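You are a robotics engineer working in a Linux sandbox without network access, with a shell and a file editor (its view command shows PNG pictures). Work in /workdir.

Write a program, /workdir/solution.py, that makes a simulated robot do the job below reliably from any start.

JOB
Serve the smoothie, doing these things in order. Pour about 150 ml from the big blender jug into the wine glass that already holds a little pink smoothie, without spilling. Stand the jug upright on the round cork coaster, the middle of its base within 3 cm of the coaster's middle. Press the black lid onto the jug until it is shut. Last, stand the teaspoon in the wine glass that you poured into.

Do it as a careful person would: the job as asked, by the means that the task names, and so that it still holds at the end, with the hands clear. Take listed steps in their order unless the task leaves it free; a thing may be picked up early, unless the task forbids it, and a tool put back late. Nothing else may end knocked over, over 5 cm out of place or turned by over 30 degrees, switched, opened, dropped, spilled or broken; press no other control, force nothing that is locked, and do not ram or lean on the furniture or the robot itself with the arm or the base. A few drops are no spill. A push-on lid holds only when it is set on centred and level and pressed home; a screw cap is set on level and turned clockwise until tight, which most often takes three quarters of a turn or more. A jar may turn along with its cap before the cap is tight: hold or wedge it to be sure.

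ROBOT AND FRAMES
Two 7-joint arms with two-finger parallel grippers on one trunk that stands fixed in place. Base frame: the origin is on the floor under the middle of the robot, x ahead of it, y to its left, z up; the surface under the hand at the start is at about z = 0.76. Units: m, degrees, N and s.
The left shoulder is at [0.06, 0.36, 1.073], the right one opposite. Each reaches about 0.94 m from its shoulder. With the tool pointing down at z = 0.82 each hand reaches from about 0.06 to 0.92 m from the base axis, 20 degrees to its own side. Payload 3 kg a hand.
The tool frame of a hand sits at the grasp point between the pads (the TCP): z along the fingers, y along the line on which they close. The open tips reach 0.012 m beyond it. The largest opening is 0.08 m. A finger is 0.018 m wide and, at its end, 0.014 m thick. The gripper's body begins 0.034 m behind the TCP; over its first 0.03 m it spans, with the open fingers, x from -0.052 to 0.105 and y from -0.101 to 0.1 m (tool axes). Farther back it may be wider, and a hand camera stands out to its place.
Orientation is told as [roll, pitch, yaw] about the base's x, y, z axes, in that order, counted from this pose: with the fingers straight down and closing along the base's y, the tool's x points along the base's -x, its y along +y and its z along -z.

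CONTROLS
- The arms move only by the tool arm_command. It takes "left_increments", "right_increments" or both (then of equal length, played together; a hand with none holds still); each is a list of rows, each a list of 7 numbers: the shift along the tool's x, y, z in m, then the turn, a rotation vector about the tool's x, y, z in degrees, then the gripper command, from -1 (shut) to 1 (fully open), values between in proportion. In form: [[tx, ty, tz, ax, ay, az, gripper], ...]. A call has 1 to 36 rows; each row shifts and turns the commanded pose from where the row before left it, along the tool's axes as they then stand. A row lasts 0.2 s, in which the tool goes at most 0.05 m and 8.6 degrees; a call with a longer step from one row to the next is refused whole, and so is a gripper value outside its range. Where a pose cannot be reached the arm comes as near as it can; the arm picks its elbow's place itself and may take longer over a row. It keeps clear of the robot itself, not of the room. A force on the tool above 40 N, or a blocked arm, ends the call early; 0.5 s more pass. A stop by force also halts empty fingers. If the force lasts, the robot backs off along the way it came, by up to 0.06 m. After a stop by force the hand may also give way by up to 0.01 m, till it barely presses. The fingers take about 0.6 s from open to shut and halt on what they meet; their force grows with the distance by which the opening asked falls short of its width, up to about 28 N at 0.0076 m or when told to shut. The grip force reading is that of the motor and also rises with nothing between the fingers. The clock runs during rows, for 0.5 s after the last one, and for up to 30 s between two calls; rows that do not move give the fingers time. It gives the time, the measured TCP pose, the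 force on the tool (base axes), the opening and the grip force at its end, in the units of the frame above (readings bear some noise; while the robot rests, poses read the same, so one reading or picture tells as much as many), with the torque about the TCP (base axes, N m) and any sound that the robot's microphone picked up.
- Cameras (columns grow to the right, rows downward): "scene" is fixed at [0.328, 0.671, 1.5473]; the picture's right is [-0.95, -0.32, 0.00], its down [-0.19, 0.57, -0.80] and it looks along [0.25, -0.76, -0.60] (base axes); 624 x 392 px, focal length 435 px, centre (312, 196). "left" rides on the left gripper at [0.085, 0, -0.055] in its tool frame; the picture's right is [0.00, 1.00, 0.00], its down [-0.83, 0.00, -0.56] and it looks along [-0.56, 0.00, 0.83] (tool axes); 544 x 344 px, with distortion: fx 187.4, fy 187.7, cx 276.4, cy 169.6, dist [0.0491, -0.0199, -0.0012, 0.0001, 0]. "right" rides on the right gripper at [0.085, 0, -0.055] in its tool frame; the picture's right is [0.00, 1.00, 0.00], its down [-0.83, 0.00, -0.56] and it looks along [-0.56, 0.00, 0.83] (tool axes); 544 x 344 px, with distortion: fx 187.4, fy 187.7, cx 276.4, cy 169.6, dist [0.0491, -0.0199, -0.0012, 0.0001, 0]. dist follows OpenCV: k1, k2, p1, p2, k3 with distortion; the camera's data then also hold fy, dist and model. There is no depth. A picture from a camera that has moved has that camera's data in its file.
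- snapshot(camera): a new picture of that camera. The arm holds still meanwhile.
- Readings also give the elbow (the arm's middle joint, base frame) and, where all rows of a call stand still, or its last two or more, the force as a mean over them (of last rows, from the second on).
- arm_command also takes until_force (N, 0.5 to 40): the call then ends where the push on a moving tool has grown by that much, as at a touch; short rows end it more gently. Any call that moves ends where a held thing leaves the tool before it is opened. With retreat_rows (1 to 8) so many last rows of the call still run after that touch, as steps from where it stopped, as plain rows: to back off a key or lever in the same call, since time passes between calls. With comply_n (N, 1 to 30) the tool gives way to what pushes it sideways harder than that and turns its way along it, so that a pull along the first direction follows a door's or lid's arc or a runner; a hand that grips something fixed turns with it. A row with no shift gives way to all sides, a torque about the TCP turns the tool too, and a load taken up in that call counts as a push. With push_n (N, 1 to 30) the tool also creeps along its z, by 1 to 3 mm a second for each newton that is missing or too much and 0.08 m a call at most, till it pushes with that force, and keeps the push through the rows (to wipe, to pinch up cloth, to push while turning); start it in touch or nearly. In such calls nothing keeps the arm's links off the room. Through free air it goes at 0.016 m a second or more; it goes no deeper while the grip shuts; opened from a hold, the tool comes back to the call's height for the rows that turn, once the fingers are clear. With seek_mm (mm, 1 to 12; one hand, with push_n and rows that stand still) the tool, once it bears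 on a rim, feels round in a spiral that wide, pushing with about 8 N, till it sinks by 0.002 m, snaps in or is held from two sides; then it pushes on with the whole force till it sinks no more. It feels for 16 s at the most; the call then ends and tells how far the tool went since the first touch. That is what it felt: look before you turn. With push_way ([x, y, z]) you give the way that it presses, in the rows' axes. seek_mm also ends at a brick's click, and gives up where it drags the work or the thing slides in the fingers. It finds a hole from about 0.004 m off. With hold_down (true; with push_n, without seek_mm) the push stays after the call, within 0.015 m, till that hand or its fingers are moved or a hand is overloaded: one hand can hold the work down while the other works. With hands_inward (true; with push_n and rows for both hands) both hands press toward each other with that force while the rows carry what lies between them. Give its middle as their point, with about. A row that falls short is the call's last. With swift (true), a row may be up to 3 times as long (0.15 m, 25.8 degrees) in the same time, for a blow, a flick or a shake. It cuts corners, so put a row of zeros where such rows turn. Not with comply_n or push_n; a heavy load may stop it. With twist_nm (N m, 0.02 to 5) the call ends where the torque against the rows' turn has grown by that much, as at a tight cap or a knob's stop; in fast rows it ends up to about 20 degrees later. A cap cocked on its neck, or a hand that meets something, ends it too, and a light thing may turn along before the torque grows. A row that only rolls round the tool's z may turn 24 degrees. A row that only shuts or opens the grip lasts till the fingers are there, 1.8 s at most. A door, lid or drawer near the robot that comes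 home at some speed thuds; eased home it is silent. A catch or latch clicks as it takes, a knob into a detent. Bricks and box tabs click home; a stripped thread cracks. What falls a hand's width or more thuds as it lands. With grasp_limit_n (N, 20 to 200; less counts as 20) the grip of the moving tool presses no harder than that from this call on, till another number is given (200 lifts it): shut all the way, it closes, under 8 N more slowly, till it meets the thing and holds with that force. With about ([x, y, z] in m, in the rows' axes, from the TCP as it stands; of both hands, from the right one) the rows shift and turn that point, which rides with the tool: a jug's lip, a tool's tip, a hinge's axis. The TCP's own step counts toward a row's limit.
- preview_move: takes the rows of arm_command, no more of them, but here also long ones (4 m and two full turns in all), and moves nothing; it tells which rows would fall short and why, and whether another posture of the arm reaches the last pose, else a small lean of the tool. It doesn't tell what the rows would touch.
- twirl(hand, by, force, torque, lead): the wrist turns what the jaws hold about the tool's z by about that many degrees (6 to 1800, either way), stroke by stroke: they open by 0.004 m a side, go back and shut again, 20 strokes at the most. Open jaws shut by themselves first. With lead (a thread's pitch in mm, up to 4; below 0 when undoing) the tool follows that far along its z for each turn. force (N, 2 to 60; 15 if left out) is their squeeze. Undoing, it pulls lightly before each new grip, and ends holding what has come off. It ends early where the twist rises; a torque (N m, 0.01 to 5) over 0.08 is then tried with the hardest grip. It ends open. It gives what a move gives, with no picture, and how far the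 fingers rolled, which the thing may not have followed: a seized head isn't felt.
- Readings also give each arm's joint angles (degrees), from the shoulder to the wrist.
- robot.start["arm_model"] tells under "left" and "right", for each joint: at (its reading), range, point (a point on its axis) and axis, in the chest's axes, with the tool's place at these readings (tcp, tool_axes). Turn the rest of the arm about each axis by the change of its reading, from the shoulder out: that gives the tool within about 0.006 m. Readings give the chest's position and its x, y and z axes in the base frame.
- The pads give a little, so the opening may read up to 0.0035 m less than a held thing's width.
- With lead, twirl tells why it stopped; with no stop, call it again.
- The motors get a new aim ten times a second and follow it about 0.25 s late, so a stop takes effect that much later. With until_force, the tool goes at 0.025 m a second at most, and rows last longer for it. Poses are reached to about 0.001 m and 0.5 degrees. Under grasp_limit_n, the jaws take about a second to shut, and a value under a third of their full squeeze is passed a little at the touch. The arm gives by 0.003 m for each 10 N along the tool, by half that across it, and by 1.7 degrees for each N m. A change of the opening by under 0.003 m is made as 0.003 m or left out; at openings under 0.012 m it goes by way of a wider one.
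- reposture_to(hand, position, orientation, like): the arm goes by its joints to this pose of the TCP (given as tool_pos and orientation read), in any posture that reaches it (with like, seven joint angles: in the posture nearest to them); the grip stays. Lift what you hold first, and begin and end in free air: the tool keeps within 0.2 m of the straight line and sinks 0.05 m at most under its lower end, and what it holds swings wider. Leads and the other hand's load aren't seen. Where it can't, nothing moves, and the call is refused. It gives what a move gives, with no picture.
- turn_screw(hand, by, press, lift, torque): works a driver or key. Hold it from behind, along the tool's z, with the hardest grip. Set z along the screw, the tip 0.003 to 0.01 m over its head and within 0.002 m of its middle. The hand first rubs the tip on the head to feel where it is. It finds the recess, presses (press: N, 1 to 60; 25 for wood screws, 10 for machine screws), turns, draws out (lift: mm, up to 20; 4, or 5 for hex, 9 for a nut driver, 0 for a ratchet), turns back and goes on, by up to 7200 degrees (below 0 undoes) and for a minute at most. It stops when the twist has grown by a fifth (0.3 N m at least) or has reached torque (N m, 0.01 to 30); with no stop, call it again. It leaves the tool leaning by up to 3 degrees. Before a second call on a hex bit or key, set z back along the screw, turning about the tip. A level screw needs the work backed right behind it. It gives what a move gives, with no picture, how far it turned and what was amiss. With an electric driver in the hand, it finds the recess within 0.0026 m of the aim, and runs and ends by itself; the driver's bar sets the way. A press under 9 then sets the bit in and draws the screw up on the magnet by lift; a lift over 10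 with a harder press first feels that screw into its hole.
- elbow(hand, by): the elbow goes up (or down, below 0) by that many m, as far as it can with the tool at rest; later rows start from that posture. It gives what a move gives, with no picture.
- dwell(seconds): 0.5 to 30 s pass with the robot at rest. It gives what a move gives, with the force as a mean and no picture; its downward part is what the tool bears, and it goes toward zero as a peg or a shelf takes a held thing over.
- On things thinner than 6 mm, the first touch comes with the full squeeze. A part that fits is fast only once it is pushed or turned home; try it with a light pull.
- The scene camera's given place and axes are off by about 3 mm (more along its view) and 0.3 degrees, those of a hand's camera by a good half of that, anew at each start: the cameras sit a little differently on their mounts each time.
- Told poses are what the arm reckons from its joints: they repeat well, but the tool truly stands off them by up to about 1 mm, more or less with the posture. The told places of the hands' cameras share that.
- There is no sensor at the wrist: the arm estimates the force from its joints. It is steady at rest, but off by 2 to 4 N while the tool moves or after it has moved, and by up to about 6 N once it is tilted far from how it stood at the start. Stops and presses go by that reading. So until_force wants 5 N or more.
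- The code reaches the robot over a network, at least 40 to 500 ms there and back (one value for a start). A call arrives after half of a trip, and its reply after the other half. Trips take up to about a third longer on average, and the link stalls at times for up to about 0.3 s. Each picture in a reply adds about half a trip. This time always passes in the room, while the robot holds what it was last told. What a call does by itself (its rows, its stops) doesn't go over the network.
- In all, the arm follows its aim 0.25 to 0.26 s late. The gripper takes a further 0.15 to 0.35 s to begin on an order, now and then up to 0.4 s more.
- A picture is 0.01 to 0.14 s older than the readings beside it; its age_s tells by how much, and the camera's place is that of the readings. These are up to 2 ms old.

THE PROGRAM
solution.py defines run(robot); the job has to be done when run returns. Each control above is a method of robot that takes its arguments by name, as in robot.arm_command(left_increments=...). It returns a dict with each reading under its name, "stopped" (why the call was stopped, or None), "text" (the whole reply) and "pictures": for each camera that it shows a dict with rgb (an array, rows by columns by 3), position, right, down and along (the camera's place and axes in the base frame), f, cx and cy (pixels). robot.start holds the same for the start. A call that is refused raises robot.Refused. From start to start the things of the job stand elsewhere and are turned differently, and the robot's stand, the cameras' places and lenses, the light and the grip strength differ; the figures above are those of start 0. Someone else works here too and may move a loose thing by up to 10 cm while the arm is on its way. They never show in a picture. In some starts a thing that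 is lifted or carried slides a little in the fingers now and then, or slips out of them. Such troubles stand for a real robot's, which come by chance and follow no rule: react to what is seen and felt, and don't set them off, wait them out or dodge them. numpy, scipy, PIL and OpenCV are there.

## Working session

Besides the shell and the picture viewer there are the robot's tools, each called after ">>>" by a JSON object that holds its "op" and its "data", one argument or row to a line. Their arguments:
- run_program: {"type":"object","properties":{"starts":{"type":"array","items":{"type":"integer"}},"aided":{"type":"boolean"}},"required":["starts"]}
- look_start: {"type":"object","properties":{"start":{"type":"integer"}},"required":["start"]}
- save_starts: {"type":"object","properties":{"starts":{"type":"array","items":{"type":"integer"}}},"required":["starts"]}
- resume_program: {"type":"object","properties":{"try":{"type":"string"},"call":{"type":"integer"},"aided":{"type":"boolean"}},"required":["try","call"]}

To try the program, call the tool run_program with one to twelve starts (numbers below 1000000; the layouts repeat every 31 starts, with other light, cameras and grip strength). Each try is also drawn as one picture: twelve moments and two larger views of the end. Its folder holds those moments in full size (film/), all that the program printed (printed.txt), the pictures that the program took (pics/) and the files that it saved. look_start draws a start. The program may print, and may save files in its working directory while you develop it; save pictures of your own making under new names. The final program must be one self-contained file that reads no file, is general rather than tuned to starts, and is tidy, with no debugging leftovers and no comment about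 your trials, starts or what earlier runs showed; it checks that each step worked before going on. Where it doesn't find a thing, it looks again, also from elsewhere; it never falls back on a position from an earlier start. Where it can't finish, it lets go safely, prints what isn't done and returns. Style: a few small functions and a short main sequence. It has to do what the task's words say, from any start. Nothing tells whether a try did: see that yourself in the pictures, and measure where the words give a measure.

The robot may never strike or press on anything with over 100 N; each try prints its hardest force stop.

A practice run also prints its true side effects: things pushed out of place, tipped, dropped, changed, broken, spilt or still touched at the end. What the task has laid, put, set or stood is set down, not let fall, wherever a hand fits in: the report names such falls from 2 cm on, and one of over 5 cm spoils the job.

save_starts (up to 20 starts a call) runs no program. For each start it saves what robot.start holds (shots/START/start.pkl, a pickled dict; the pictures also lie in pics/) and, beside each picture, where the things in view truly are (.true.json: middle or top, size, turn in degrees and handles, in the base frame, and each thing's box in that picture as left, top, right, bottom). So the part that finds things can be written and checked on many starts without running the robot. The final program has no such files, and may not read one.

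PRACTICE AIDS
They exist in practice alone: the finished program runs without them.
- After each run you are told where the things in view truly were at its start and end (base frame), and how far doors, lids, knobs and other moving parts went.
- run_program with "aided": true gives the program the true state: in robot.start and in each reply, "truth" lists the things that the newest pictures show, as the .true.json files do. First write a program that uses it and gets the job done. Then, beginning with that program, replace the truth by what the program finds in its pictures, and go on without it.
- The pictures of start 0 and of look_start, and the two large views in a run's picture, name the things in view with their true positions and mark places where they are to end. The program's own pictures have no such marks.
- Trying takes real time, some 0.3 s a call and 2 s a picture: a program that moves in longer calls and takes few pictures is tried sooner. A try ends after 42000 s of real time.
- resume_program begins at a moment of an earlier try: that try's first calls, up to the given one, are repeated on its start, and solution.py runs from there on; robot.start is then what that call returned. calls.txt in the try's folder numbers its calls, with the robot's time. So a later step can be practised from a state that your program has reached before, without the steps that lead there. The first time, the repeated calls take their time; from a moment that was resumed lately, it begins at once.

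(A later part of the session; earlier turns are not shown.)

>>> {"op": "run_program", "data": {
  "starts": [1,2,3,4,5,6,7,8,9,10,11,12],
  "aided": true
}}

```text
start 1: the program ran to its end; ended at 2 s after 1 calls; force stops 0; side effects: none; picture: runs/022_start1/film.png
truly, at the start (base frame, m): blender jug middle [0.699, -0.029, 0.873], turned 90.0 degrees; wine glass middle [0.739, 0.306, 0.86], turned -64.0 degrees; coaster middle [0.63, 0.163, 0.763], turned 152.0 degrees; teaspoon middle [0.598, -0.307, 0.767], turned 164.0 degrees
truly, at the end (base frame, m): blender jug middle [0.699, -0.029, 0.873], turned 90.0 degrees; wine glass middle [0.739, 0.306, 0.86], turned -64.0 degrees; coaster middle [0.63, 0.163, 0.763], turned 152.0 degrees; teaspoon middle [0.598, -0.307, 0.767], turned 164.0 degrees
G 26.6 31.7 0.0 1.7

start 2: the program ran to its end; ended at 2 s after 1 calls; force stops 0; side effects: none; picture: runs/022_start2/film.png
truly, at the start (base frame, m): blender jug middle [0.646, -0.046, 0.873], turned 90.0 degrees; wine glass middle [0.937, -0.017, 0.86], turned -133.0 degrees; coaster middle [0.464, -0.001, 0.763], turned 15.0 degrees; teaspoon middle [0.498, -0.152, 0.767], turned 109.0 degrees; wine glass middle [0.725, -0.245, 0.86], turned -90.0 degrees
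truly, at the end (base frame, m): blender jug middle [0.646, -0.046, 0.873], turned 90.0 degrees; wine glass middle [0.937, -0.017, 0.86], turned -133.0 degrees; coaster middle [0.464, -0.001, 0.763], turned 15.0 degrees; teaspoon middle [0.498, -0.152, 0.767], turned 109.0 degrees; wine glass middle [0.725, -0.245, 0.86], turned -90.0 degrees
G 28.3 28.6 0.0 1.8

start 3: the program ran to its end; ended at 2 s after 1 calls; force stops 0; side effects: none; picture: runs/022_start3/film.png
truly, at the start (base frame, m): blender jug middle [0.616, 0.0, 0.873], turned 90.0 degrees; wine glass middle [0.851, 0.148, 0.86], turned 106.0 degrees; coaster middle [0.458, -0.027, 0.763], turned -82.0 degrees; teaspoon middle [0.453, -0.242, 0.767], turned 81.0 degrees; wine glass middle [0.725, -0.245, 0.86], turned -90.0 degrees
truly, at the end (base frame, m): blender jug middle [0.616, 0.0, 0.873], turned 90.0 degrees; wine glass middle [0.851, 0.148, 0.86], turned 106.0 degrees; coaster middle [0.458, -0.027, 0.763], turned -82.0 degrees; teaspoon middle [0.453, -0.242, 0.767], turned 81.0 degrees; wine glass middle [0.725, -0.245, 0.86], turned -90.0 degrees
G 17.1 19.7 0.0 1.6

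start 4: the program ran to its end; ended at 1 s after 1 calls; force stops 0; side effects: none; picture: runs/022_start4/film.png
truly, at the start (base frame, m): blender jug middle [0.57, -0.081, 0.873], turned 90.0 degrees; wine glass middle [0.666, 0.247, 0.86], turned 45.0 degrees; coaster middle [0.4, 0.003, 0.763], turned 173.0 degrees; teaspoon middle [0.549, -0.256, 0.767], turned 151.0 degrees; wine glass middle [0.675, -0.245, 0.86], turned -90.0 degrees; tall glass middle [0.67, -0.345, 0.835], turned -90.0 degrees; shot glass of chia seeds middle [0.729, -0.108, 0.798], turned -90.0 degrees; paper straw middle [0.745, 0.435, 0.868], turned 145.0 degrees; paper straw middle [0.772, 0.386, 0.868], turned -84.0 degrees; paper straw middle [0.752, 0.441, 0.868], turned 134.0 degrees; paper straw middle [0.785, 0.39, 0.868], turned -50.0 degrees
truly, at the end (base frame, m): blender jug middle [0.57, -0.081, 0.873], turned 90.0 degrees; wine glass middle [0.666, 0.247, 0.86], turned 45.0 degrees; coaster middle [0.4, 0.003, 0.763], turned 173.0 degrees; teaspoon middle [0.549, -0.256, 0.767], turned 151.0 degrees; wine glass middle [0.675, -0.245, 0.86], turned -90.0 degrees; tall glass middle [0.67, -0.345, 0.835], turned -90.0 degrees; shot glass of chia seeds middle [0.729, -0.108, 0.798], turned -90.0 degrees; paper straw middle [0.745, 0.435, 0.868], turned 145.0 degrees; paper straw middle [0.772, 0.386, 0.868], turned -84.0 degrees; paper straw middle [0.752, 0.441, 0.868], turned 134.0 degrees; paper straw middle [0.785, 0.39, 0.868], turned -50.0 degrees
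G 30.7 30.3 0.0 1.3

start 5: the program ran to its end; ended at 2 s after 1 calls; force stops 0; side effects: none; picture: runs/022_start5/film.png
truly, at the start (base frame, m): blender jug middle [0.629, 0.09, 0.873], turned 90.0 degrees; wine glass middle [0.81, 0.057, 0.86], turned 76.0 degrees; coaster middle [0.461, 0.139, 0.763], turned -175.0 degrees; teaspoon middle [0.557, -0.319, 0.767], turned 35.0 degrees
truly, at the end (base frame, m): blender jug middle [0.629, 0.09, 0.873], turned 90.0 degrees; wine glass middle [0.81, 0.057, 0.86], turned 76.0 degrees; coaster middle [0.461, 0.139, 0.763], turned -175.0 degrees; teaspoon middle [0.557, -0.319, 0.767], turned 35.0 degrees
G 16.9 18.0 0.0 1.7

start 6: the program ran to its end; ended at 2 s after 1 calls; force stops 0; side effects: none; picture: runs/022_start6/film.png
truly, at the start (base frame, m): blender jug middle [0.553, -0.198, 0.873], turned 90.0 degrees; wine glass middle [0.733, 0.152, 0.86], turned 22.0 degrees; coaster middle [0.429, 0.062, 0.763], turned -70.0 degrees; teaspoon middle [0.562, -0.4, 0.767], turned -107.0 degrees; wine glass middle [0.675, -0.295, 0.86], turned -90.0 degrees
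truly, at the end (base frame, m): blender jug middle [0.553, -0.198, 0.873], turned 90.0 degrees; wine glass middle [0.733, 0.152, 0.86], turned 22.0 degrees; coaster middle [0.429, 0.062, 0.763], turned -70.0 degrees; teaspoon middle [0.562, -0.4, 0.767], turned -107.0 degrees; wine glass middle [0.675, -0.295, 0.86], turned -90.0 degrees
G 21.5 34.2 0.0 1.5

start 7: the program ran to its end; ended at 1 s after 1 calls; force stops 0; side effects: none; picture: runs/022_start7/film.png
truly, at the start (base frame, m): blender jug middle [0.62, -0.131, 0.873], turned 90.0 degrees; wine glass middle [0.822, 0.255, 0.86], turned 18.0 degrees; coaster middle [0.497, 0.074, 0.763], turned -97.0 degrees; teaspoon middle [0.453, -0.151, 0.767], turned 167.0 degrees; wine glass middle [0.725, -0.295, 0.86], turned -90.0 degrees
truly, at the end (base frame, m): blender jug middle [0.62, -0.131, 0.873], turned 90.0 degrees; wine glass middle [0.822, 0.255, 0.86], turned 18.0 degrees; coaster middle [0.497, 0.074, 0.763], turned -97.0 degrees; teaspoon middle [0.453, -0.151, 0.767], turned 167.0 degrees; wine glass middle [0.725, -0.295, 0.86], turned -90.0 degrees
G 25.6 24.3 0.0 1.4

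start 8: the program ran to its end; ended at 2 s after 1 calls; force stops 0; side effects: none; picture: runs/022_start8/film.png
truly, at the start (base frame, m): blender jug middle [0.591, -0.114, 0.873], turned 90.0 degrees; wine glass middle [0.681, 0.086, 0.86], turned 106.0 degrees; coaster middle [0.476, 0.061, 0.763], turned 4.0 degrees; teaspoon middle [0.44, -0.14, 0.767], turned 54.0 degrees; wine glass middle [0.725, -0.295, 0.86], turned -90.0 degrees
truly, at the end (base frame, m): blender jug middle [0.591, -0.114, 0.873], turned 90.0 degrees; wine glass middle [0.681, 0.086, 0.86], turned 106.0 degrees; coaster middle [0.476, 0.061, 0.763], turned 4.0 degrees; teaspoon middle [0.44, -0.14, 0.767], turned 54.0 degrees; wine glass middle [0.725, -0.295, 0.86], turned -90.0 degrees
G 16.7 17.8 0.0 1.6

start 9: the program ran to its end; ended at 2 s after 1 calls; force stops 0; side effects: none; picture: runs/022_start9/film.png
truly, at the start (base frame, m): blender jug middle [0.53, -0.041, 0.873], turned 90.0 degrees; wine glass middle [0.806, 0.215, 0.86], turned -159.0 degrees; coaster middle [0.394, 0.132, 0.763], turned 177.0 degrees; teaspoon middle [0.521, -0.337, 0.767], turned 26.0 degrees; wine glass middle [0.675, -0.195, 0.86], turned -90.0 degrees
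truly, at the end (base frame, m): blender jug middle [0.53, -0.041, 0.873], turned 90.0 degrees; wine glass middle [0.806, 0.215, 0.86], turned -159.0 degrees; coaster middle [0.394, 0.132, 0.763], turned 177.0 degrees; teaspoon middle [0.521, -0.337, 0.767], turned 26.0 degrees; wine glass middle [0.675, -0.195, 0.86], turned -90.0 degrees
G 21.8 21.8 0.0 1.6

start 10: the program ran to its end; ended at 2 s after 1 calls; force stops 0; side effects: none; picture: runs/022_start10/film.png
truly, at the start (base frame, m): blender jug middle [0.55, -0.238, 0.873], turned 90.0 degrees; wine glass middle [0.779, -0.006, 0.86], turned -31.0 degrees; coaster middle [0.493, 0.086, 0.763], turned -75.0 degrees; teaspoon middle [0.598, -0.429, 0.767], turned -83.0 degrees; wine glass middle [0.725, -0.295, 0.86], turned -90.0 degrees
truly, at the end (base frame, m): blender jug middle [0.55, -0.238, 0.873], turned 90.0 degrees; wine glass middle [0.779, -0.006, 0.86], turned -31.0 degrees; coaster middle [0.493, 0.086, 0.763], turned -75.0 degrees; teaspoon middle [0.598, -0.429, 0.767], turned -83.0 degrees; wine glass middle [0.725, -0.295, 0.86], turned -90.0 degrees
G 18.8 18.4 0.0 1.9

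start 11: the program ran to its end; ended at 1 s after 1 calls; force stops 0; side effects: none; picture: runs/022_start11/film.png
truly, at the start (base frame, m): blender jug middle [0.636, 0.045, 0.873], turned 90.0 degrees; wine glass middle [0.858, 0.114, 0.86], turned 79.0 degrees; coaster middle [0.456, 0.09, 0.763], turned -115.0 degrees; teaspoon middle [0.488, -0.084, 0.767], turned 111.0 degrees
truly, at the end (base frame, m): blender jug middle [0.636, 0.045, 0.873], turned 90.0 degrees; wine glass middle [0.858, 0.114, 0.86], turned 79.0 degrees; coaster middle [0.456, 0.09, 0.763], turned -115.0 degrees; teaspoon middle [0.488, -0.084, 0.767], turned 111.0 degrees
G 34.2 33.3 0.0 1.2

start 12: the program ran to its end; ended at 2 s after 1 calls; force stops 0; side effects: none; picture: runs/022_start12/film.png
truly, at the start (base frame, m): blender jug middle [0.482, -0.126, 0.873], turned 90.0 degrees; wine glass middle [0.65, 0.073, 0.86], turned 93.0 degrees; coaster middle [0.404, 0.062, 0.763], turned 135.0 degrees; teaspoon middle [0.391, -0.38, 0.767], turned -112.0 degrees; wine glass middle [0.675, -0.295, 0.86], turned -90.0 degrees; tall glass middle [0.67, -0.395, 0.835], turned -90.0 degrees
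truly, at the end (base frame, m): blender jug middle [0.482, -0.126, 0.873], turned 90.0 degrees; wine glass middle [0.65, 0.073, 0.86], turned 93.0 degrees; coaster middle [0.404, 0.062, 0.763], turned 135.0 degrees; teaspoon middle [0.391, -0.38, 0.767], turned -112.0 degrees; wine glass middle [0.675, -0.295, 0.86], turned -90.0 degrees; tall glass middle [0.67, -0.395, 0.835], turned -90.0 degrees
G 31.8 30.8 0.0 1.6
```

```bash
cd /workdir; grep -H '^G' runs/0[23]*/printed.txt
```

```text
runs/022_start1/printed.txt:G 26.6 31.7 0.0 1.7
runs/022_start10/printed.txt:G 18.8 18.4 0.0 1.9
runs/022_start11/printed.txt:G 34.2 33.3 0.0 1.2
runs/022_start12/printed.txt:G 31.8 30.8 0.0 1.6
runs/022_start2/printed.txt:G 28.3 28.6 0.0 1.8
runs/022_start3/printed.txt:G 17.1 19.7 0.0 1.6
runs/022_start4/printed.txt:G 30.7 30.3 0.0 1.3
runs/022_start5/printed.txt:G 16.9 18.0 0.0 1.7
runs/022_start6/printed.txt:G 21.5 34.2 0.0 1.5
runs/022_start7/printed.txt:G 25.6 24.3 0.0 1.4
runs/022_start8/printed.txt:G 16.7 17.8 0.0 1.6
runs/022_start9/printed.txt:G 21.8 21.8 0.0 1.6
```

```bash
cd /workdir && ls && wc -l src/*.py dev/*.py && cat src/00_head.py src/10_view.py
```

```text
__pycache__
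dev
mk.sh
pics
runs
shots
solution.py
src
start0
v
   97 src/00_head.py
   90 src/10_view.py
  122 src/20_arm.py
   83 src/30_round.py
  244 src/40_steps.py
   36 dev/aid.py
    1 dev/aid_all.py
   42 dev/base.py
   33 dev/cam.py
   22 dev/e1.py
   14 dev/e10.py
   11 dev/e11.py
   12 dev/e12.py
   23 dev/e13.py
   29 dev/e2.py
   33 dev/e3.py
   23 dev/e4.py
   15 dev/e5.py
   14 dev/e6.py
   11 dev/e7.py
   16 dev/e8.py
   20 dev/e9.py
   31 dev/ex.py
   31 dev/kin.py
   17 dev/lab.py
    9 dev/layouts.py
   30 dev/log.py
   13 dev/mont.py
   17 dev/p1.py
   31 dev/p2.py
   11 dev/p3.py
    6 dev/p4.py
   25 dev/plan0.py
   15 dev/pour1.py
   17 dev/t_cal.py
   10 dev/t_col.py
   10 dev/t_level.py
   11 dev/t_round.py
    9 dev/tab.py
    5 dev/tab2.py
   11 dev/x1.py
 1300 total
"""Serve the smoothie: pour 150 ml, stand the jug on the coaster, shut it, put the spoon in the glass.

The right hand turns the jug on the table, and then lends its camera while the left hand
pours. Things are found by laying outlines of their known shapes over the pictures.
"""
import cv2
import numpy as np
from scipy.spatial.transform import Rotation

TABLE = 0.76
X, Y, UP = np.eye(3)
SHOULDER = {"left": np.array([0.06, 0.36, 1.073]), "right": np.array([0.06, -0.36, 1.073])}


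class Failed(Exception):
    """A step that could not be done."""


# ---------------------------------------------------------------- geometry

class Pose:
    """A place and three axes (as columns), or a stack of such."""

    def __init__(self, at, axes):
        self.at, self.axes = np.asarray(at, float), np.asarray(axes, float)

    @property
    def heading(self):
        return heading_of(self.axes[:, 1]) - 90

    @property
    def tilt(self):
        return np.degrees(np.arccos(min(1.0, self.axes[2, 2])))

    def place(self, points):
        return self.at[..., None, :] + points @ self.axes.swapaxes(-1, -2)

    def __matmul__(self, other):
        return Pose(self.at + (self.axes @ other.at[..., None])[..., 0], self.axes @ other.axes)

    def __add__(self, shift):
        return Pose(self.at + shift, self.axes)

    def inverse(self):
        return Pose(-self.at @ self.axes, self.axes.T)

    def backed(self, distance):
        return self + -distance * self.axes[:, 2]

    def gap(self, other):
        """Distance and angle to another pose."""
        turning = Rotation.from_matrix(self.axes.T @ other.axes)
        return np.linalg.norm(other.at - self.at), np.degrees(turning.magnitude())


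def unit(v):
    return v / np.linalg.norm(v, axis=-1, keepdims=True)


def turn(degrees):
    """The rotation for a rotation vector."""
    return Rotation.from_rotvec(degrees, degrees=True).as_matrix()


def toward(degrees):
    """Level unit vectors with these headings."""
    a = np.radians(degrees)
    return np.stack([np.cos(a), np.sin(a), np.zeros_like(a)], -1)


def heading_of(v):
    return np.degrees(np.arctan2(v[1], v[0]))


def wrapped(degrees, around=0.0):
    return around + (degrees - around + 180) % 360 - 180


def at_height(point, z):
    return np.array([point[0], point[1], z])


def apart(a, b):
    """Distance between two places, seen from above."""
    return np.hypot(*(a - b)[:2])


def standing(at, heading, tilt=0.0):
    """The pose of a thing that points along `heading` and leans that way by `tilt`."""
    return Pose(at, turn(heading * UP) @ turn(tilt * Y))


def down(at, heading=0.0, tip=0.0):
    """The tool's pose with the fingers down, tipped by `tip` toward `heading`, where its camera looks."""
    return Pose(at, turn(heading * UP) @ turn((180 - tip) * Y))


# ---------------------------------------------------------------- pictures

PINK, BLUE, LIGHT = range(3)
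ROUND = toward(np.arange(0.0, 360.0, 10.0))
COMPASS = ROUND[:, :2].astype(np.float32)


class View:
    """A picture whose pinkness, blueness and lightness can be read at points of the room."""

    def __init__(self, picture, shift=0.0):
        self.picture = picture
        self.eye = np.array(picture["position"]) + shift
        self.axes = np.array([picture[k] for k in ("right", "down", "along")]).T
        r, g, b = cv2.split(cv2.GaussianBlur(picture["rgb"].astype(np.float32), (0, 0), 0.7))
        total = r + g + b + 30
        self.colours = cv2.merge([(r + b - 2 * g) / total, (b - (r + g) / 2) / total, np.log(total)])

    def pixels(self, points):
        c = self.picture
        x, y, z = np.moveaxis(((points - self.eye) @ self.axes).astype(np.float32), -1, 0)
        z = np.maximum(z, np.hypot(x, y) / 2)
        x, y = x / z, y / z
        k1, k2, p1, p2, k3 = (float(k) for k in c.get("dist", [0] * 5))
        r2 = x * x + y * y
        radial = 1 + r2 * (k1 + r2 * (k2 + r2 * k3))
        u = x * radial + 2 * p1 * x * y + p2 * (r2 + 2 * x * x)
        v = y * radial + 2 * p2 * x * y + p1 * (r2 + 2 * y * y)
        return np.stack([c["f"] * u + c["cx"], c.get("fy", c["f"]) * v + c["cy"]], -1).astype(np.float32) - 0.5

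    def sample(self, pixels):
        """The colours at these pixels; NaN where nothing can be seen."""
        grid = pixels.reshape(len(pixels), -1, 2)
        seen = cv2.remap(self.colours, grid, None, cv2.INTER_LINEAR, borderValue=(np.nan,) * 3)
        return seen.reshape(*pixels.shape[:-1], 3)

    def read(self, points):
        return self.sample(self.pixels(points))

    def across_outline(self, body, share):
        """The colours inside and outside the outline of a convex body, by this share of its size."""
        pixels = self.pixels(body)
        corners = np.take_along_axis(pixels, (COMPASS @ pixels.swapaxes(1, 2)).argmax(-1)[..., None], 1)
        middle = corners.mean(1, keepdims=True)
        spokes = (corners + np.roll(corners, 1, 1)) / 2 - middle
        return self.sample(middle + spokes * (1 - share)), self.sample(middle + spokes * (1 + share))

    def hide(self, corners):
        outline = cv2.convexHull(self.pixels(corners).round().astype(np.int32))
        cv2.fillConvexPoly(self.colours, outline, (np.nan,) * 3)

    def hide_gripper(self, tool, width):
        for side in (-1, 1):
            finger = [[x, side * (width / 2 + y), z] for x in (-0.012, 0.012)
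                      for y, z in ((-0.002, 0.014), (0.016, 0.014), (-0.002, -0.012), (0.012, -0.036), (0.03, -0.03))]
            self.hide(tool.place(np.array(finger)))
        self.colours[-32:] = np.nan


def vote(values, scale):
    """Mean of soft votes from -1 to 1 along the last axis; unseen points abstain."""
    return np.nan_to_num(np.tanh(values / scale)).mean(-1)


def search(score, start, spread, rounds=7, count=400):
    """The best parameters near `start` and their score, by ever narrower random draws."""
    draws = np.random.default_rng(0)
    best, spread = np.array(start, float), np.array(spread, float)
    for _ in range(rounds):
        trials = best + spread * draws.uniform(-1, 1, (count, len(best)))
        trials[0] = best
        scores = score(trials)
        best, spread = trials[scores.argmax()], spread * 0.55
    return best, scores.max()


def camera_shift(picture, tool, width):
    """How far a hand's camera sits off its told place (tool axes), from the edges of the pads."""
    view = View(picture)
    steps = np.linspace(-0.007, 0.007, 8)
    edge = np.array([[0.0083, 0.0095, s + 0.0027] for s in steps] + [[s - 0.0007, 0.008, -0.0063] for s in steps])

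    def score(shifts):
        def light(outward):
            one = edge + (width / 2 + outward) * Y
            return view.read(tool.place(np.r_[one, one * [1, -1, 1]] - shifts[:, None]))[..., LIGHT]
        return vote(light(0.0008) - light(-0.0008), 1.0)
    return search(score, np.zeros(3), [0.006] * 3, count=800)[0]
```

```bash
cd /workdir && cat src/20_arm.py src/30_round.py
```

```text
# ---------------------------------------------------------------- arms

CLEAR = 1.18  # a height of the tool from which all on the table is out of its way


class Arm:
    def __init__(self, robot, side):
        self.robot, self.side = robot, side
        self.sign = 1 if side == "right" else -1  # the arms are mirror images
        self.opening = 0.08
        self.hold = self.source = None
        self.note(robot.start)
        self.shift = camera_shift(robot.start["pictures"][side], self.pose, self.width)

    def note(self, reply):
        turned = Rotation.from_euler("xyz", reply[self.side + "_orientation"], degrees=True)
        self.pose = Pose(reply[self.side + "_tool_pos"], turned.as_matrix() @ turn(180 * Y))
        self.width = reply[self.side + "_gripper_width"]
        self.force = np.array(reply[self.side + "_contact_force"])
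        return reply

    def command(self, rows, **options):
        grip = self.opening / 0.04 - 1
        rows = [[float(v) for v in (*row, grip)] for row in rows]
        for first in range(0, len(rows), 36):
            reply = self.note(self.robot.arm_command(**{self.side + "_increments": rows[first:first + 36]}, **options))
            if reply["stopped"]:
                break
        return reply

    def rows(self, way, pace):
        """Rows through these poses; at pace 1 a row covers up to 0.04 m and 8 degrees."""
        rows = []
        for here, there in zip([self.pose] + way, way):
            distance, angle = here.gap(there)
            count = int(max(distance / 0.04, angle / 8) / pace) + 1
            turning = Rotation.from_matrix(here.axes.T @ there.axes).as_rotvec(degrees=True) / count
            rows += [[*(there.at - here.at) @ here.axes @ turn(k * turning) / count, *turning] for k in range(count)]
        return rows

    def go(self, *way, pace=1.0):
        """Move through these poses, and make sure that the last one is reached."""
        for leg in (way, way[-1:], way[-1:]):
            distance, angle = self.pose.gap(way[-1])
            if len(leg) == 1 and distance < 0.002 and angle < 0.8:
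                return
            if stopped := self.command(self.rows(list(leg), pace))["stopped"]:
                raise Failed(f"the {self.side} hand was {stopped}")
        distance, angle = self.pose.gap(way[-1])
        if distance > 0.015 or angle > 5:
            raise Failed(f"the {self.side} hand can't reach where it should")

    def feel(self, goal, force):
        """Move gently toward a pose; tells whether a touch ended the move."""
        return bool(self.command(self.rows([goal], 0.125), until_force=force)["stopped"])

    def rise(self, z=CLEAR):
        if self.pose.at[2] < z - 0.01:
            self.go(Pose(at_height(self.pose.at, z), self.pose.axes))

    def come(self, goal, z=CLEAR):
        """Go to a pose: straight if it is near, else up, over by the joints, and down."""
        distance, angle = self.pose.gap(goal)
        if distance > 0.06 or angle > 20:
            self.rise(z)
            over = at_height(goal.at, max(z, goal.at[2]))
            over -= max(0.0, self.reach(over) - 0.72) * toward(self.bearing(over))
            angles = Rotation.from_matrix(goal.axes @ turn(180 * Y)).as_euler("xyz", degrees=True)
            self.note(self.robot.reposture_to(hand=self.side, position=over.tolist(), orientation=angles.tolist(),
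                                              like=self.posture(goal)))
        self.go(goal)

    def posture(self, goal):
        """Rough joint angles for a pose, with the elbow up and the wrist not flipped."""
        if goal.axes[2, 2] > -0.05 and goal.axes[2, 0] > 0:
            return [43 + self.sign * self.bearing(goal.at), 20, -17, 120, -90, 76, 10]
        roll = self.sign * (self.bearing(goal.at) - goal.heading)
        return [self.sign * self.bearing(goal.at), 0, 0, 100, 0, 90, wrapped(roll, -45)]

    def can_head(self, heading, place):
        """The heading nearest to this one that the wrist can take over a place."""
        middle = self.bearing(place) + 45 * self.sign
        return np.clip(wrapped(heading, middle), middle - 155, middle + 155)

    def park(self):
        self.come(down(at_height(SHOULDER[self.side] + 0.36 * X, 1.22)))

    def jaws(self, opening):
        self.opening = opening
        self.command([np.zeros(6)])

    def take(self, thing):
        """Note how a thing sits in the fingers, and where it came from."""
        self.hold, self.source = self.pose.inverse() @ thing, thing

    def carry(self, *way, pace=1.0):
        """Move the held thing through these poses."""
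        self.go(*[thing @ self.hold.inverse() for thing in way], pace=pace)

    def let_go(self, opening):
        self.jaws(opening)
        self.hold = None

    def look(self):
        picture = self.robot.snapshot(camera=self.side)["pictures"][self.side]
        view = View(picture, self.pose.axes @ self.shift)
        view.hide_gripper(self.pose, self.width)
        return view

    def bearing(self, place):
        return heading_of(place - SHOULDER[self.side])

    def reach(self, place):
        return apart(place, SHOULDER[self.side])

    def watching(self, place, bearing, distance, z, tip):
        """A pose for looking at a place from this bearing, drawn in to where the arm gets."""
        spot = place + distance * toward(bearing)
        spot -= max(0.0, self.reach(spot) - 0.76 - tip / 800) * toward(self.bearing(spot))
        return down(at_height(spot, z), heading_of(place - spot), tip)


# ---------------------------------------------------------------- finding the round things

TABLE_GRID = np.mgrid[0.3:1.05:0.01, -0.55:0.5:0.01, TABLE:TABLE:1j].reshape(3, -1).T
# Inner radius of the wine glass by height over the table, from the bottom of its bowl to its mouth.
BOWL_HEIGHTS = np.array([94, 100, 108, 116, 125, 135, 145, 155, 165, 180, 200]) / 1000
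BOWL_RADII = np.array([0, 19, 27.5, 32.3, 35.3, 36.9, 37.3, 37, 36.3, 34.7, 32.3]) / 1000
A_LITTLE = 0.116  # the level in the glass before pouring


def rings(radii, heights):
    """Points on circles round the z axis."""
    points = np.asarray(radii)[..., None, None] * ROUND + np.asarray(heights)[..., None, None] * UP
    return points.reshape(*points.shape[:-3], -1, 3)


def likeness(colours, pink, blue, slack):
    return np.exp(-((colours[..., PINK] - pink) ** 2 + (colours[..., BLUE] - blue) ** 2) / slack ** 2)


def fit_round(views, body, match, edge):
    """Where on the table a round body fits best, and how well: first by its colours, then by its edge."""
    def score(judge, share):
        return lambda at: sum(np.nan_to_num(judge(*view.across_outline(at[:, None] + body, share))).mean(-1)
                              for view in views) / len(views)
    rough = TABLE_GRID[score(match, 0.25)(TABLE_GRID).argmax()]
    at = search(score(edge, 0.07), rough, [0.01, 0.01, 0], count=100)[0]
    return at, score(match, 0.15)(at[None])[0]


def smoothie_body(level):
    heights = BOWL_HEIGHTS[0] + (np.asarray(level)[..., None] - BOWL_HEIGHTS[0]) * np.linspace(0, 1, 6) ** 2
    return rings(np.interp(heights, BOWL_HEIGHTS, BOWL_RADII), heights)


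def pink_edge(inside, outside):
    return np.tanh((inside - outside)[..., PINK] / 0.2)


def find_glass(views, level=A_LITTLE):
    def match(inside, outside):
        return likeness(inside, 0.18, -0.035, 0.08) * (outside[..., PINK] < 0.08)
    at, fit = fit_round(views, smoothie_body(level), match, pink_edge)
    FIT[0] = fit
    return standing(at, 0) if fit > 0.3 else None


def find_coaster(views):
    def edge(inside, outside):
        return np.tanh((inside - outside)[..., BLUE] / 0.04)

    def match(inside, outside):
        return likeness(inside, 0.0, -0.15, 0.08) * edge(inside, outside)
    at, fit = fit_round(views, rings([0.05], [0.005]), match, edge)
    FIT[0] = fit
    return standing(at + 0.006 * UP, 0) if fit > 0.3 else None


def find_lid(views):
    def edge(inside, outside):
        return np.tanh((outside - inside)[..., LIGHT] / 0.7)

    def match(inside, outside):
        return likeness(inside, 0.0, 0.0, 0.1) * edge(inside, outside)
    at, fit = fit_round(views, rings([0.0735, 0.0735], [0.016, 0.022]), match, edge)
    FIT[0] = fit
    return standing(at, 0) if fit > 0.3 else None


FIT=[0]


def measure_glass(view, glass, level):
    """The glass's exact place and the level in it, seen from the side."""
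    def score(trials):
        body = smoothie_body(trials[:, 3]) + trials[:, None, :3]
        return np.nan_to_num(pink_edge(*view.across_outline(body, 0.06))).mean(-1)
    best, fit = search(score, [*glass.at, level], [0.008, 0.008, 0, 0.03], rounds=9)
    return standing(best[:3], 0), best[3], fit


def millilitres(level):
    heights = np.linspace(BOWL_HEIGHTS[0], level, 200)
    return 1e6 * np.pi * np.mean(np.interp(heights, BOWL_HEIGHTS, BOWL_RADII) ** 2) * (level - heights[0])
```

```bash
cd /workdir && cat src/40_steps.py dev/log.py dev/aid.py dev/aid_all.py dev/pour1.py dev/x1.py dev/lab.py mk.sh
```

```text
# ---------------------------------------------------------------- looking around

LOOKOUTS = [(0.36, 0.2, 1.25), (0.3, 0.34, 1.2), (0.55, 0.1, 1.3), (0.6, 0.3, 1.2)]  # for the left hand


def locate(arm, finder, name):
    """Find a thing with this hand's camera: from where it is, else from other places."""
    thing = finder([arm.look()])
    for x, y, z in LOOKOUTS:
        if thing is None:
            arm.come(down([x, -arm.sign * y, z]))
            thing = finder([arm.look()])
    if thing is None:
        raise Failed(f"the {name} was not found")
    return thing


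def close_in(arm, finder, name, hover, thing=None):
    """Go to hover(thing) and look again, till the thing is still where it was last seen."""
    thing = thing or locate(arm, finder, name)
    for _ in range(5):
        arm.come(hover(thing))
        before, thing = thing, locate(arm, finder, name)
        if apart(before.at, thing.at) < 0.015 and arm.pose.gap(hover(thing))[0] < 0.03:
            return thing
    raise Failed(f"the {name} was never seen twice in one place")


# ---------------------------------------------------------------- the jug

TOP_GRIP = down([-0.100, 0, 0.200])  # the right hand on the handle, in the jug's frame
# The left hand comes from the side and is rolled, so that the handle jams between its fingers.
SIDE_GRIP = Pose([-0.119, 0, 0.145], turn(-16 * UP) @ turn(-40 * Y) @ np.c_[UP, X, Y])
LIP, FOOT = np.array([0.069, 0, 0.225]), np.array([0.055, 0, 0])
CARRY = 0.995  # height of the jug's foot on its way


def handy_heading(left, place):
    """Which way the spout has to point for the left hand to hold the jug at this place."""
    return left.bearing(place) + np.interp(left.reach(place), [0.4, 0.6, 0.8], [20, -15, -25])


def beside_jug(left, right, place):
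    return right.watching(place, handy_heading(left, place) - 40, 0.2, 1.15, 10)


def turn_jug(left, right):
    """Turn the jug on the table, by the top of its handle, till the left hand can take it."""
    def hover(jug):
        grip = jug @ TOP_GRIP
        return down(grip.at + 0.1 * UP, right.can_head(jug.heading, grip.at))

    jug = None
    for _ in range(4):
        jug = close_in(right, find_jug, "jug", hover, jug)
        now = right.can_head(jug.heading, right.pose.at)
        wanted = handy_heading(left, jug.at)
        wanted = right.can_head(wanted, (standing(jug.at, wanted) @ TOP_GRIP).at)
        if abs(now - wanted) < 8:
            return jug
        right.go(hover(jug))
        right.jaws(0.066)
        right.go(hover(jug) + -0.1 * UP, pace=0.5)
        right.jaws(0)
        if right.width > 0.012:
            right.go(*[standing(jug.at, h) @ TOP_GRIP for h in np.linspace(now, wanted, 36)])
            jug = standing(jug.at, wanted)
        right.jaws(0.066)
        right.go(right.pose + 0.1 * UP)
        right.jaws(0.08)
    raise Failed("the jug could not be turned")


def take_jug(left, right):
    for _ in range(4):
        left.park()
        jug = turn_jug(left, right)
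        right.come(beside_jug(left, right, jug.at))
        left.jaws(0.06)
        left.come((jug @ SIDE_GRIP).backed(0.07))
        before, jug = jug, find_jug([right.look(), left.look()])
        if jug is None or apart(before.at, jug.at) > 0.02:
            continue
        left.go((jug @ SIDE_GRIP).backed(0.06))
        if not left.feel(jug @ SIDE_GRIP, 10):
            left.jaws(0)
            left.take(jug)
            left.go(left.pose + 0.03 * UP, pace=0.125)
            if left.width > 0.015:
                see_held_jug(left, right)
                return left.carry(standing(at_height(jug.at, CARRY), jug.heading), pace=0.5)
        left.let_go(0.06)
        left.go(left.pose.backed(0.07), pace=0.4)
    raise Failed("the jug could not be taken")


def see_held_jug(left, right):
    """Measure how the jug now hangs in the left hand."""
    left.hold = follow_jug([right.look(), left.look()], left)
    return left.pose @ left.hold


def tipped(glass, heading, tilt):
    """The jug's pose at this tilt: lip over the glass when far tipped, else further back and high."""
    axes, early = standing(glass.at, heading, tilt).axes, max(0.0, 62 - tilt)
    lip = glass.at + 0.22 * UP - (0.012 + 0.002 * early) * toward(heading)
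    lip += min(1.0, early / 12) * (CARRY - lip[2] + (axes @ (LIP - FOOT))[2]) * UP
    return Pose(lip - axes @ LIP, axes)


def tip_to(left, right, glass, heading, tilt):
    """Tip the jug in steps, since it shifts in the fingers as its weight comes round."""
    for _ in range(16):
        now = see_held_jug(left, right).tilt
        if abs(now - tilt) < 3:
            return
        way = np.linspace(now, now + np.clip(tilt - now, -14, 14), 4)[1:]
        left.carry(*[tipped(glass, heading, t) for t in way], pace=0.4)
    raise Failed("the jug did not follow the hand")


def pour(left, right, glass):
    heading = left.bearing(glass.at) + np.interp(left.reach(glass.at), [0.85, 0.95], [-20, -32])
    left.carry(tipped(glass, heading, 0), pace=0.5)
    right.come(right.watching(glass.at, heading - 62, 0.16, 1.13, 50))
    glass = find_glass([right.look()])
    tip_to(left, right, glass, heading, 58)
    pour_doses(left, right, glass, heading)
    tip_to(left, right, glass, heading, 0)


def stand_jug(left, right):
    coaster = left.coaster
    heading = handy_heading(left, coaster.at)
    right.park()
    left.carry(standing(at_height(coaster.at, CARRY), heading), pace=0.5)
    right.come(beside_jug(left, right, coaster.at))
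    coaster = find_coaster([right.look()])
    for height in (0.1, 0.025):
        left.carry(standing(coaster.at + height * UP, heading), pace=0.5)
        see_held_jug(left, right)
    left.carry(standing(coaster.at + 0.015 * UP, heading), pace=0.5)
    left.feel(left.pose + -0.04 * UP, 8)
    left.jaws(0.036)
    left.let_go(0.06)
    left.go(left.pose.backed(0.07), pace=0.4)
    left.park()
    jug = find_jug([right.look()])
    print("jug off coaster", jug.at - coaster.at)
    return jug


# ---------------------------------------------------------------- the lid

KNOB = 0.035  # height of the grip on the knob over the lid's foot


def shut_jug(left, right):
    left.jaws(0.08)
    lid = close_in(left, find_lid, "lid", lambda lid: down(lid.at + 0.14 * UP))
    left.go(down(lid.at + 0.08 * UP), down(lid.at + KNOB * UP), pace=0.5)
    left.jaws(0)
    left.take(lid)
    left.rise(1.08)
    jug = find_jug([right.look()])
    left.go(down(jug.at + 0.32 * UP), down(jug.at + 0.27 * UP))
    jug = find_jug([right.look()])
    left.go(down(jug.at + 0.265 * UP))
    left.feel(down(jug.at + 0.23 * UP), 6)
    print("touch", left.pose.at - jug.at)
    for _ in range(3):
        reply = left.command([np.zeros(6)] * 10, push_n=30)
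        print("pressed", left.pose.at - jug.at, left.force, reply.get("heard"))
        if reply.get("heard"):
            break
    left.feel(left.pose + 0.008 * UP, 30)
    print("eased", left.pose.at - jug.at, left.force)
    left.let_go(0.08)
    left.rise(1.1)
    left.look(), right.look()
    left.park()


# ---------------------------------------------------------------- the spoon

HANDOVER = down([0.52, 0, 1.15], 80, 50)
SPOON_END = np.array([-0.063, 0, 0.011])  # where the left hand takes over, in the right hand's frame
SPOON_REACH = 0.128  # from there to the tip of the bowl


def stand_spoon(left, right, glass):
    def hover(spoon):
        return down(spoon.at + 0.1 * UP, right.can_head(spoon.heading, spoon.at))

    right.park()
    spoon = close_in(right, find_spoon, "spoon", hover)
    right.jaws(0.036)
    grip = Pose(spoon.at - 0.005 * spoon.axes[:, 0] + 0.0135 * UP, hover(spoon).axes)
    right.go(grip + 0.03 * UP, grip, pace=0.4)
    right.jaws(0)
    right.come(HANDOVER)
    right.look()
    lean = 10
    tip = np.interp(left.reach(glass.at), [0.8, 0.96], [10, 55])
    end = down(HANDOVER.place(SPOON_END[None])[0], 80, 50 - 90 - tip + lean)
    left.jaws(0.04)
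    left.come(end.backed(0.06))
    left.look()
    left.go(end, pace=0.4)
    left.jaws(0)
    right.jaws(0.048)
    right.go(right.pose.backed(0.08))
    right.jaws(0.08)
    left.look(), right.look()
    heading = left.bearing(glass.at)
    left.go(left.pose + [0, 0.15, 0.06])
    right.come(right.watching(glass.at, -95, 0.18, 1.1, 40))
    right.look()
    along = down(glass.at, heading, lean).axes[:, 2]

    def dipped(height):
        return down(glass.at + height * UP - SPOON_REACH * along, heading + 180, -tip)
    left.come(dipped(0.3) + -0.03 * toward(heading), 1.25)
    left.go(dipped(0.22), pace=0.5)
    left.look(), right.look()
    left.go(dipped(0.11), pace=0.3)
    left.feel(dipped(0.085), 5)
    print("spoon tip height", (left.pose.at + SPOON_REACH * along - glass.at))
    left.let_go(0.048)
    left.go(left.pose.backed(0.08), pace=0.5)
    left.look(), right.look()
    left.park()
    right.park()


def run(robot):
    left, right = Arm(robot, "left"), Arm(robot, "right")
    glass = locate(left, find_glass, "glass")
    left.coaster = locate(left, find_coaster, "coaster")
    take_jug(left, right)
    pour(left, right, glass)
    stand_jug(left, right)
    shut_jug(left, right)
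    stand_spoon(left, right, glass)

# ---- practice only: logging
import pickle, sys, traceback
np.set_printoptions(precision=4, suppress=True, linewidth=200)
LOG=[]; ARMS={}; NCALL=[0]
def _stack(): return '>'.join(f.name for f in traceback.extract_stack() if f.name not in('<module>','_stack','call','look','run','_run','<lambda>','<listcomp>') and 'solution' in f.filename)
class Spy:
    def __init__(s,r): s.r=r; s.start=r.start; s.Refused=r.Refused; s.last=r.start
    def __getattr__(s,n):
        def call(**kw):
            NCALL[0]+=1
            try: r=getattr(s.r,n)(**kw)
            except s.r.Refused as e: print(NCALL[0],'REFUSED',n,e,kw if n!='arm_command' else ''); raise
            s.last={**s.last,**r}
            if n=='snapshot':
                p=r['pictures'][kw['camera']]; p['truth']=r.get('truth'); p['n']=NCALL[0]
                LOG.append(dict(n=NCALL[0],cam=kw['camera'],where=_stack(),r={k:v for k,v in s.last.items() if k not in('pictures','text','arm_model')},pic={k:v for k,v in p.items() if k!='rgb'},shift=ARMS[kw['camera']].shift if kw['camera'] in ARMS else None,hold=None if 'left' not in ARMS or ARMS['left'].hold is None else (ARMS['left'].hold.at,ARMS['left'].hold.axes)))
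            elif n!='preview_move':
                h=kw.get('hand') or ('right' if 'right_increments' in kw else 'left')
                print('  %3d %5.1f'%(NCALL[0],r['time']),_stack(),h[0],len(kw.get(h+'_increments',[])),'p',r[h+'_tool_pos'],'q',[round(x) for x in r[h+'_joint angles']],'F',r[h+'_contact_force'],'w',r[h+'_gripper_width'],r[h+'_gripper_force'],r.get('stopped') and 'STOP '+r['stopped'][:70] or '',r.get('heard') and 'HEARD %s'%r['heard'] or '')
            return r
        return call
_init=Arm.__init__
def _i(s,robot,side): _init(s,robot,side); ARMS[side]=s; print('shift',side,s.shift)
Arm.__init__=_i
_run=run
def run(robot):
    try: _run(Spy(robot))
    except Exception as e: print('FAILED',repr(e)); traceback.print_exc(file=sys.stdout)
    finally: pickle.dump(LOG,open('log.pkl','wb'))

# ---- practice only: truth in place of the finders
def _t(views,name,ok=lambda t:True):
    for v in views:
        for t in v.picture['truth'] or []:
            if t['name']==name and ok(t): return t
def jugfull(t):
    from scipy.optimize import least_squares
    c=np.array(t['centre']); d=np.array(t['handles'][0])-c
    M=lambda x: turn(x[0]*UP)@turn(x[1]*Y)@turn(x[2]*X)
    def res(x):
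        R=M(x)
        return np.r_[(R@[-0.088,0,0.042]-d)/0.0005,((x[0]-t['yaw']+180)%360-180)/0.3*max(0.1,abs(np.cos(np.radians(x[1])))),(np.degrees(np.arccos(min(1,R[2,2])))-t['tilt'])/0.3,x[2]/20]
    R=M(least_squares(res,[t['yaw'],t['tilt']*0.9,0.5]).x)
    return Pose(c+R@[0.031,0,-0.1125],R)
def true_jug(views):
    t=_t(views,'blender jug')
    return t and standing(np.array(t['centre'])+0.031*toward(t['yaw'])-0.1125*UP,t['yaw'])
def true_hold(views,left):
    t=_t(views,'blender jug')
    if t is None: print('no jug truth'); return left.hold
    J=jugfull(t); h=left.pose.inverse()@J; g=h.inverse()
    print('     jug tilt %.1f heading %.1f'%(J.tilt,J.heading),'tcp',g.at,'z',g.axes[:,2].round(2),'y',g.axes[:,1].round(2),'w',left.width)
    return h
def true_glass(views):
    t=_t(views,'wine glass',lambda t:not(t['yaw']==-90 and t['centre'][1]<-0.15))
    return t and standing(at_height(t['centre'],TABLE),0)
def true_coaster(views):
    t=_t(views,'coaster')
    return t and standing(at_height(t['centre'],TABLE+0.006),0)
def true_lid(views):
    t=_t(views,'blender lid')
    return t and standing(at_height(t['handles'][0],TABLE),0)
def true_spoon(views):
    t=_t(views,'teaspoon')
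    return t and standing(at_height(t['centre'],TABLE),t['yaw']+180)
find_jug,follow_jug,find_glass,find_coaster,find_lid,find_spoon=true_jug,true_hold,true_glass,true_coaster,true_lid,true_spoon

def pour_doses(left, right, glass, heading):
    glass, level, fit = measure_glass(right.look(), glass, A_LITTLE)
    v0 = millilitres(level); tilt = 58; got = 0
    print('POUR start level %.4f' % level, glass.at, fit)
    while tilt < 88 and got < 135:
        tilt += 1.5 if got < 10 else 1
        left.carry(tipped(glass, heading, tilt), pace=0.2)
        g, level, fit = measure_glass(right.look(), glass, level); a = millilitres(level) - v0; t0 = left.robot.last['time']
        jug = see_held_jug(left, right)
        g, level, fit = measure_glass(right.look(), glass, level); got = millilitres(level) - v0
        print('POUR cmd %.1f true %.1f  %.0f ml at %.1f, %.0f ml at %.1f' % (tilt, jug.tilt, a, t0, got, left.robot.last['time']), 'lip', jug.place(LIP[None])[0] - glass.at, left.force)
    left.carry(tipped(glass, heading, tilt - 10), pace=0.6)
    g, level, fit = measure_glass(right.look(), glass, level)
    print('POUR end %.0f ml' % (millilitres(level) - v0))

def _arms(robot):
    global camera_shift
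    camera_shift=lambda *a: np.zeros(3)
    robot.start={**robot.start,'pictures':{'left':None,'right':None}}
    l,r=Arm(robot,'left'),Arm(robot,'right'); l.opening=0 if l.width<0.045 else l.width; r.opening=0 if r.width<0.03 else r.width
    return l,r
def _run(robot):
    l,r=_arms(robot)
    for k in range(4):
        true_hold([r.look(),l.look()],l); l.note(robot.dwell(seconds=3))
import sys,pickle,json,glob,os; sys.path.insert(0,'/workdir/dev')
import numpy as np, cv2
np.set_printoptions(precision=4, suppress=True, linewidth=200)
from cam import tile
from layouts import layout
def src(*names):
    return ''.join(open(f).read() for n in names for f in sorted(glob.glob(f'/workdir/src/{n}*.py')))
def start(s): return pickle.load(open(f'/workdir/shots/{s}/start.pkl','rb'))
def canvas(v,k=2): return cv2.resize(v.picture['rgb'][...,::-1],None,fx=k,fy=k,interpolation=cv2.INTER_CUBIC)
def dots(im,v,P,col=(0,255,0),k=2,r=1):
    for u in v.pixels(np.asarray(P,float).reshape(-1,3)):
        if np.all(np.abs(u)<3000): cv2.circle(im,tuple(int(round(a)) for a in (u+0.5)*k-0.5),r,col,-1)
    return im
def start_view(G,st,h):
    from scipy.spatial.transform import Rotation
    P=G['Pose'](st[h+'_tool_pos'],Rotation.from_euler('xyz',st[h+'_orientation'],degrees=True).as_matrix()@np.diag([-1.,1,-1])); w=st[h+'_gripper_width']
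    v=G['View'](st['pictures'][h],P.axes@G['camera_shift'](st['pictures'][h],P,w)); v.hide_gripper(P,w); return v
#!/bin/bash
cd /workdir; cat src/*.py "$@" > solution.py; python3 -m py_compile solution.py
```

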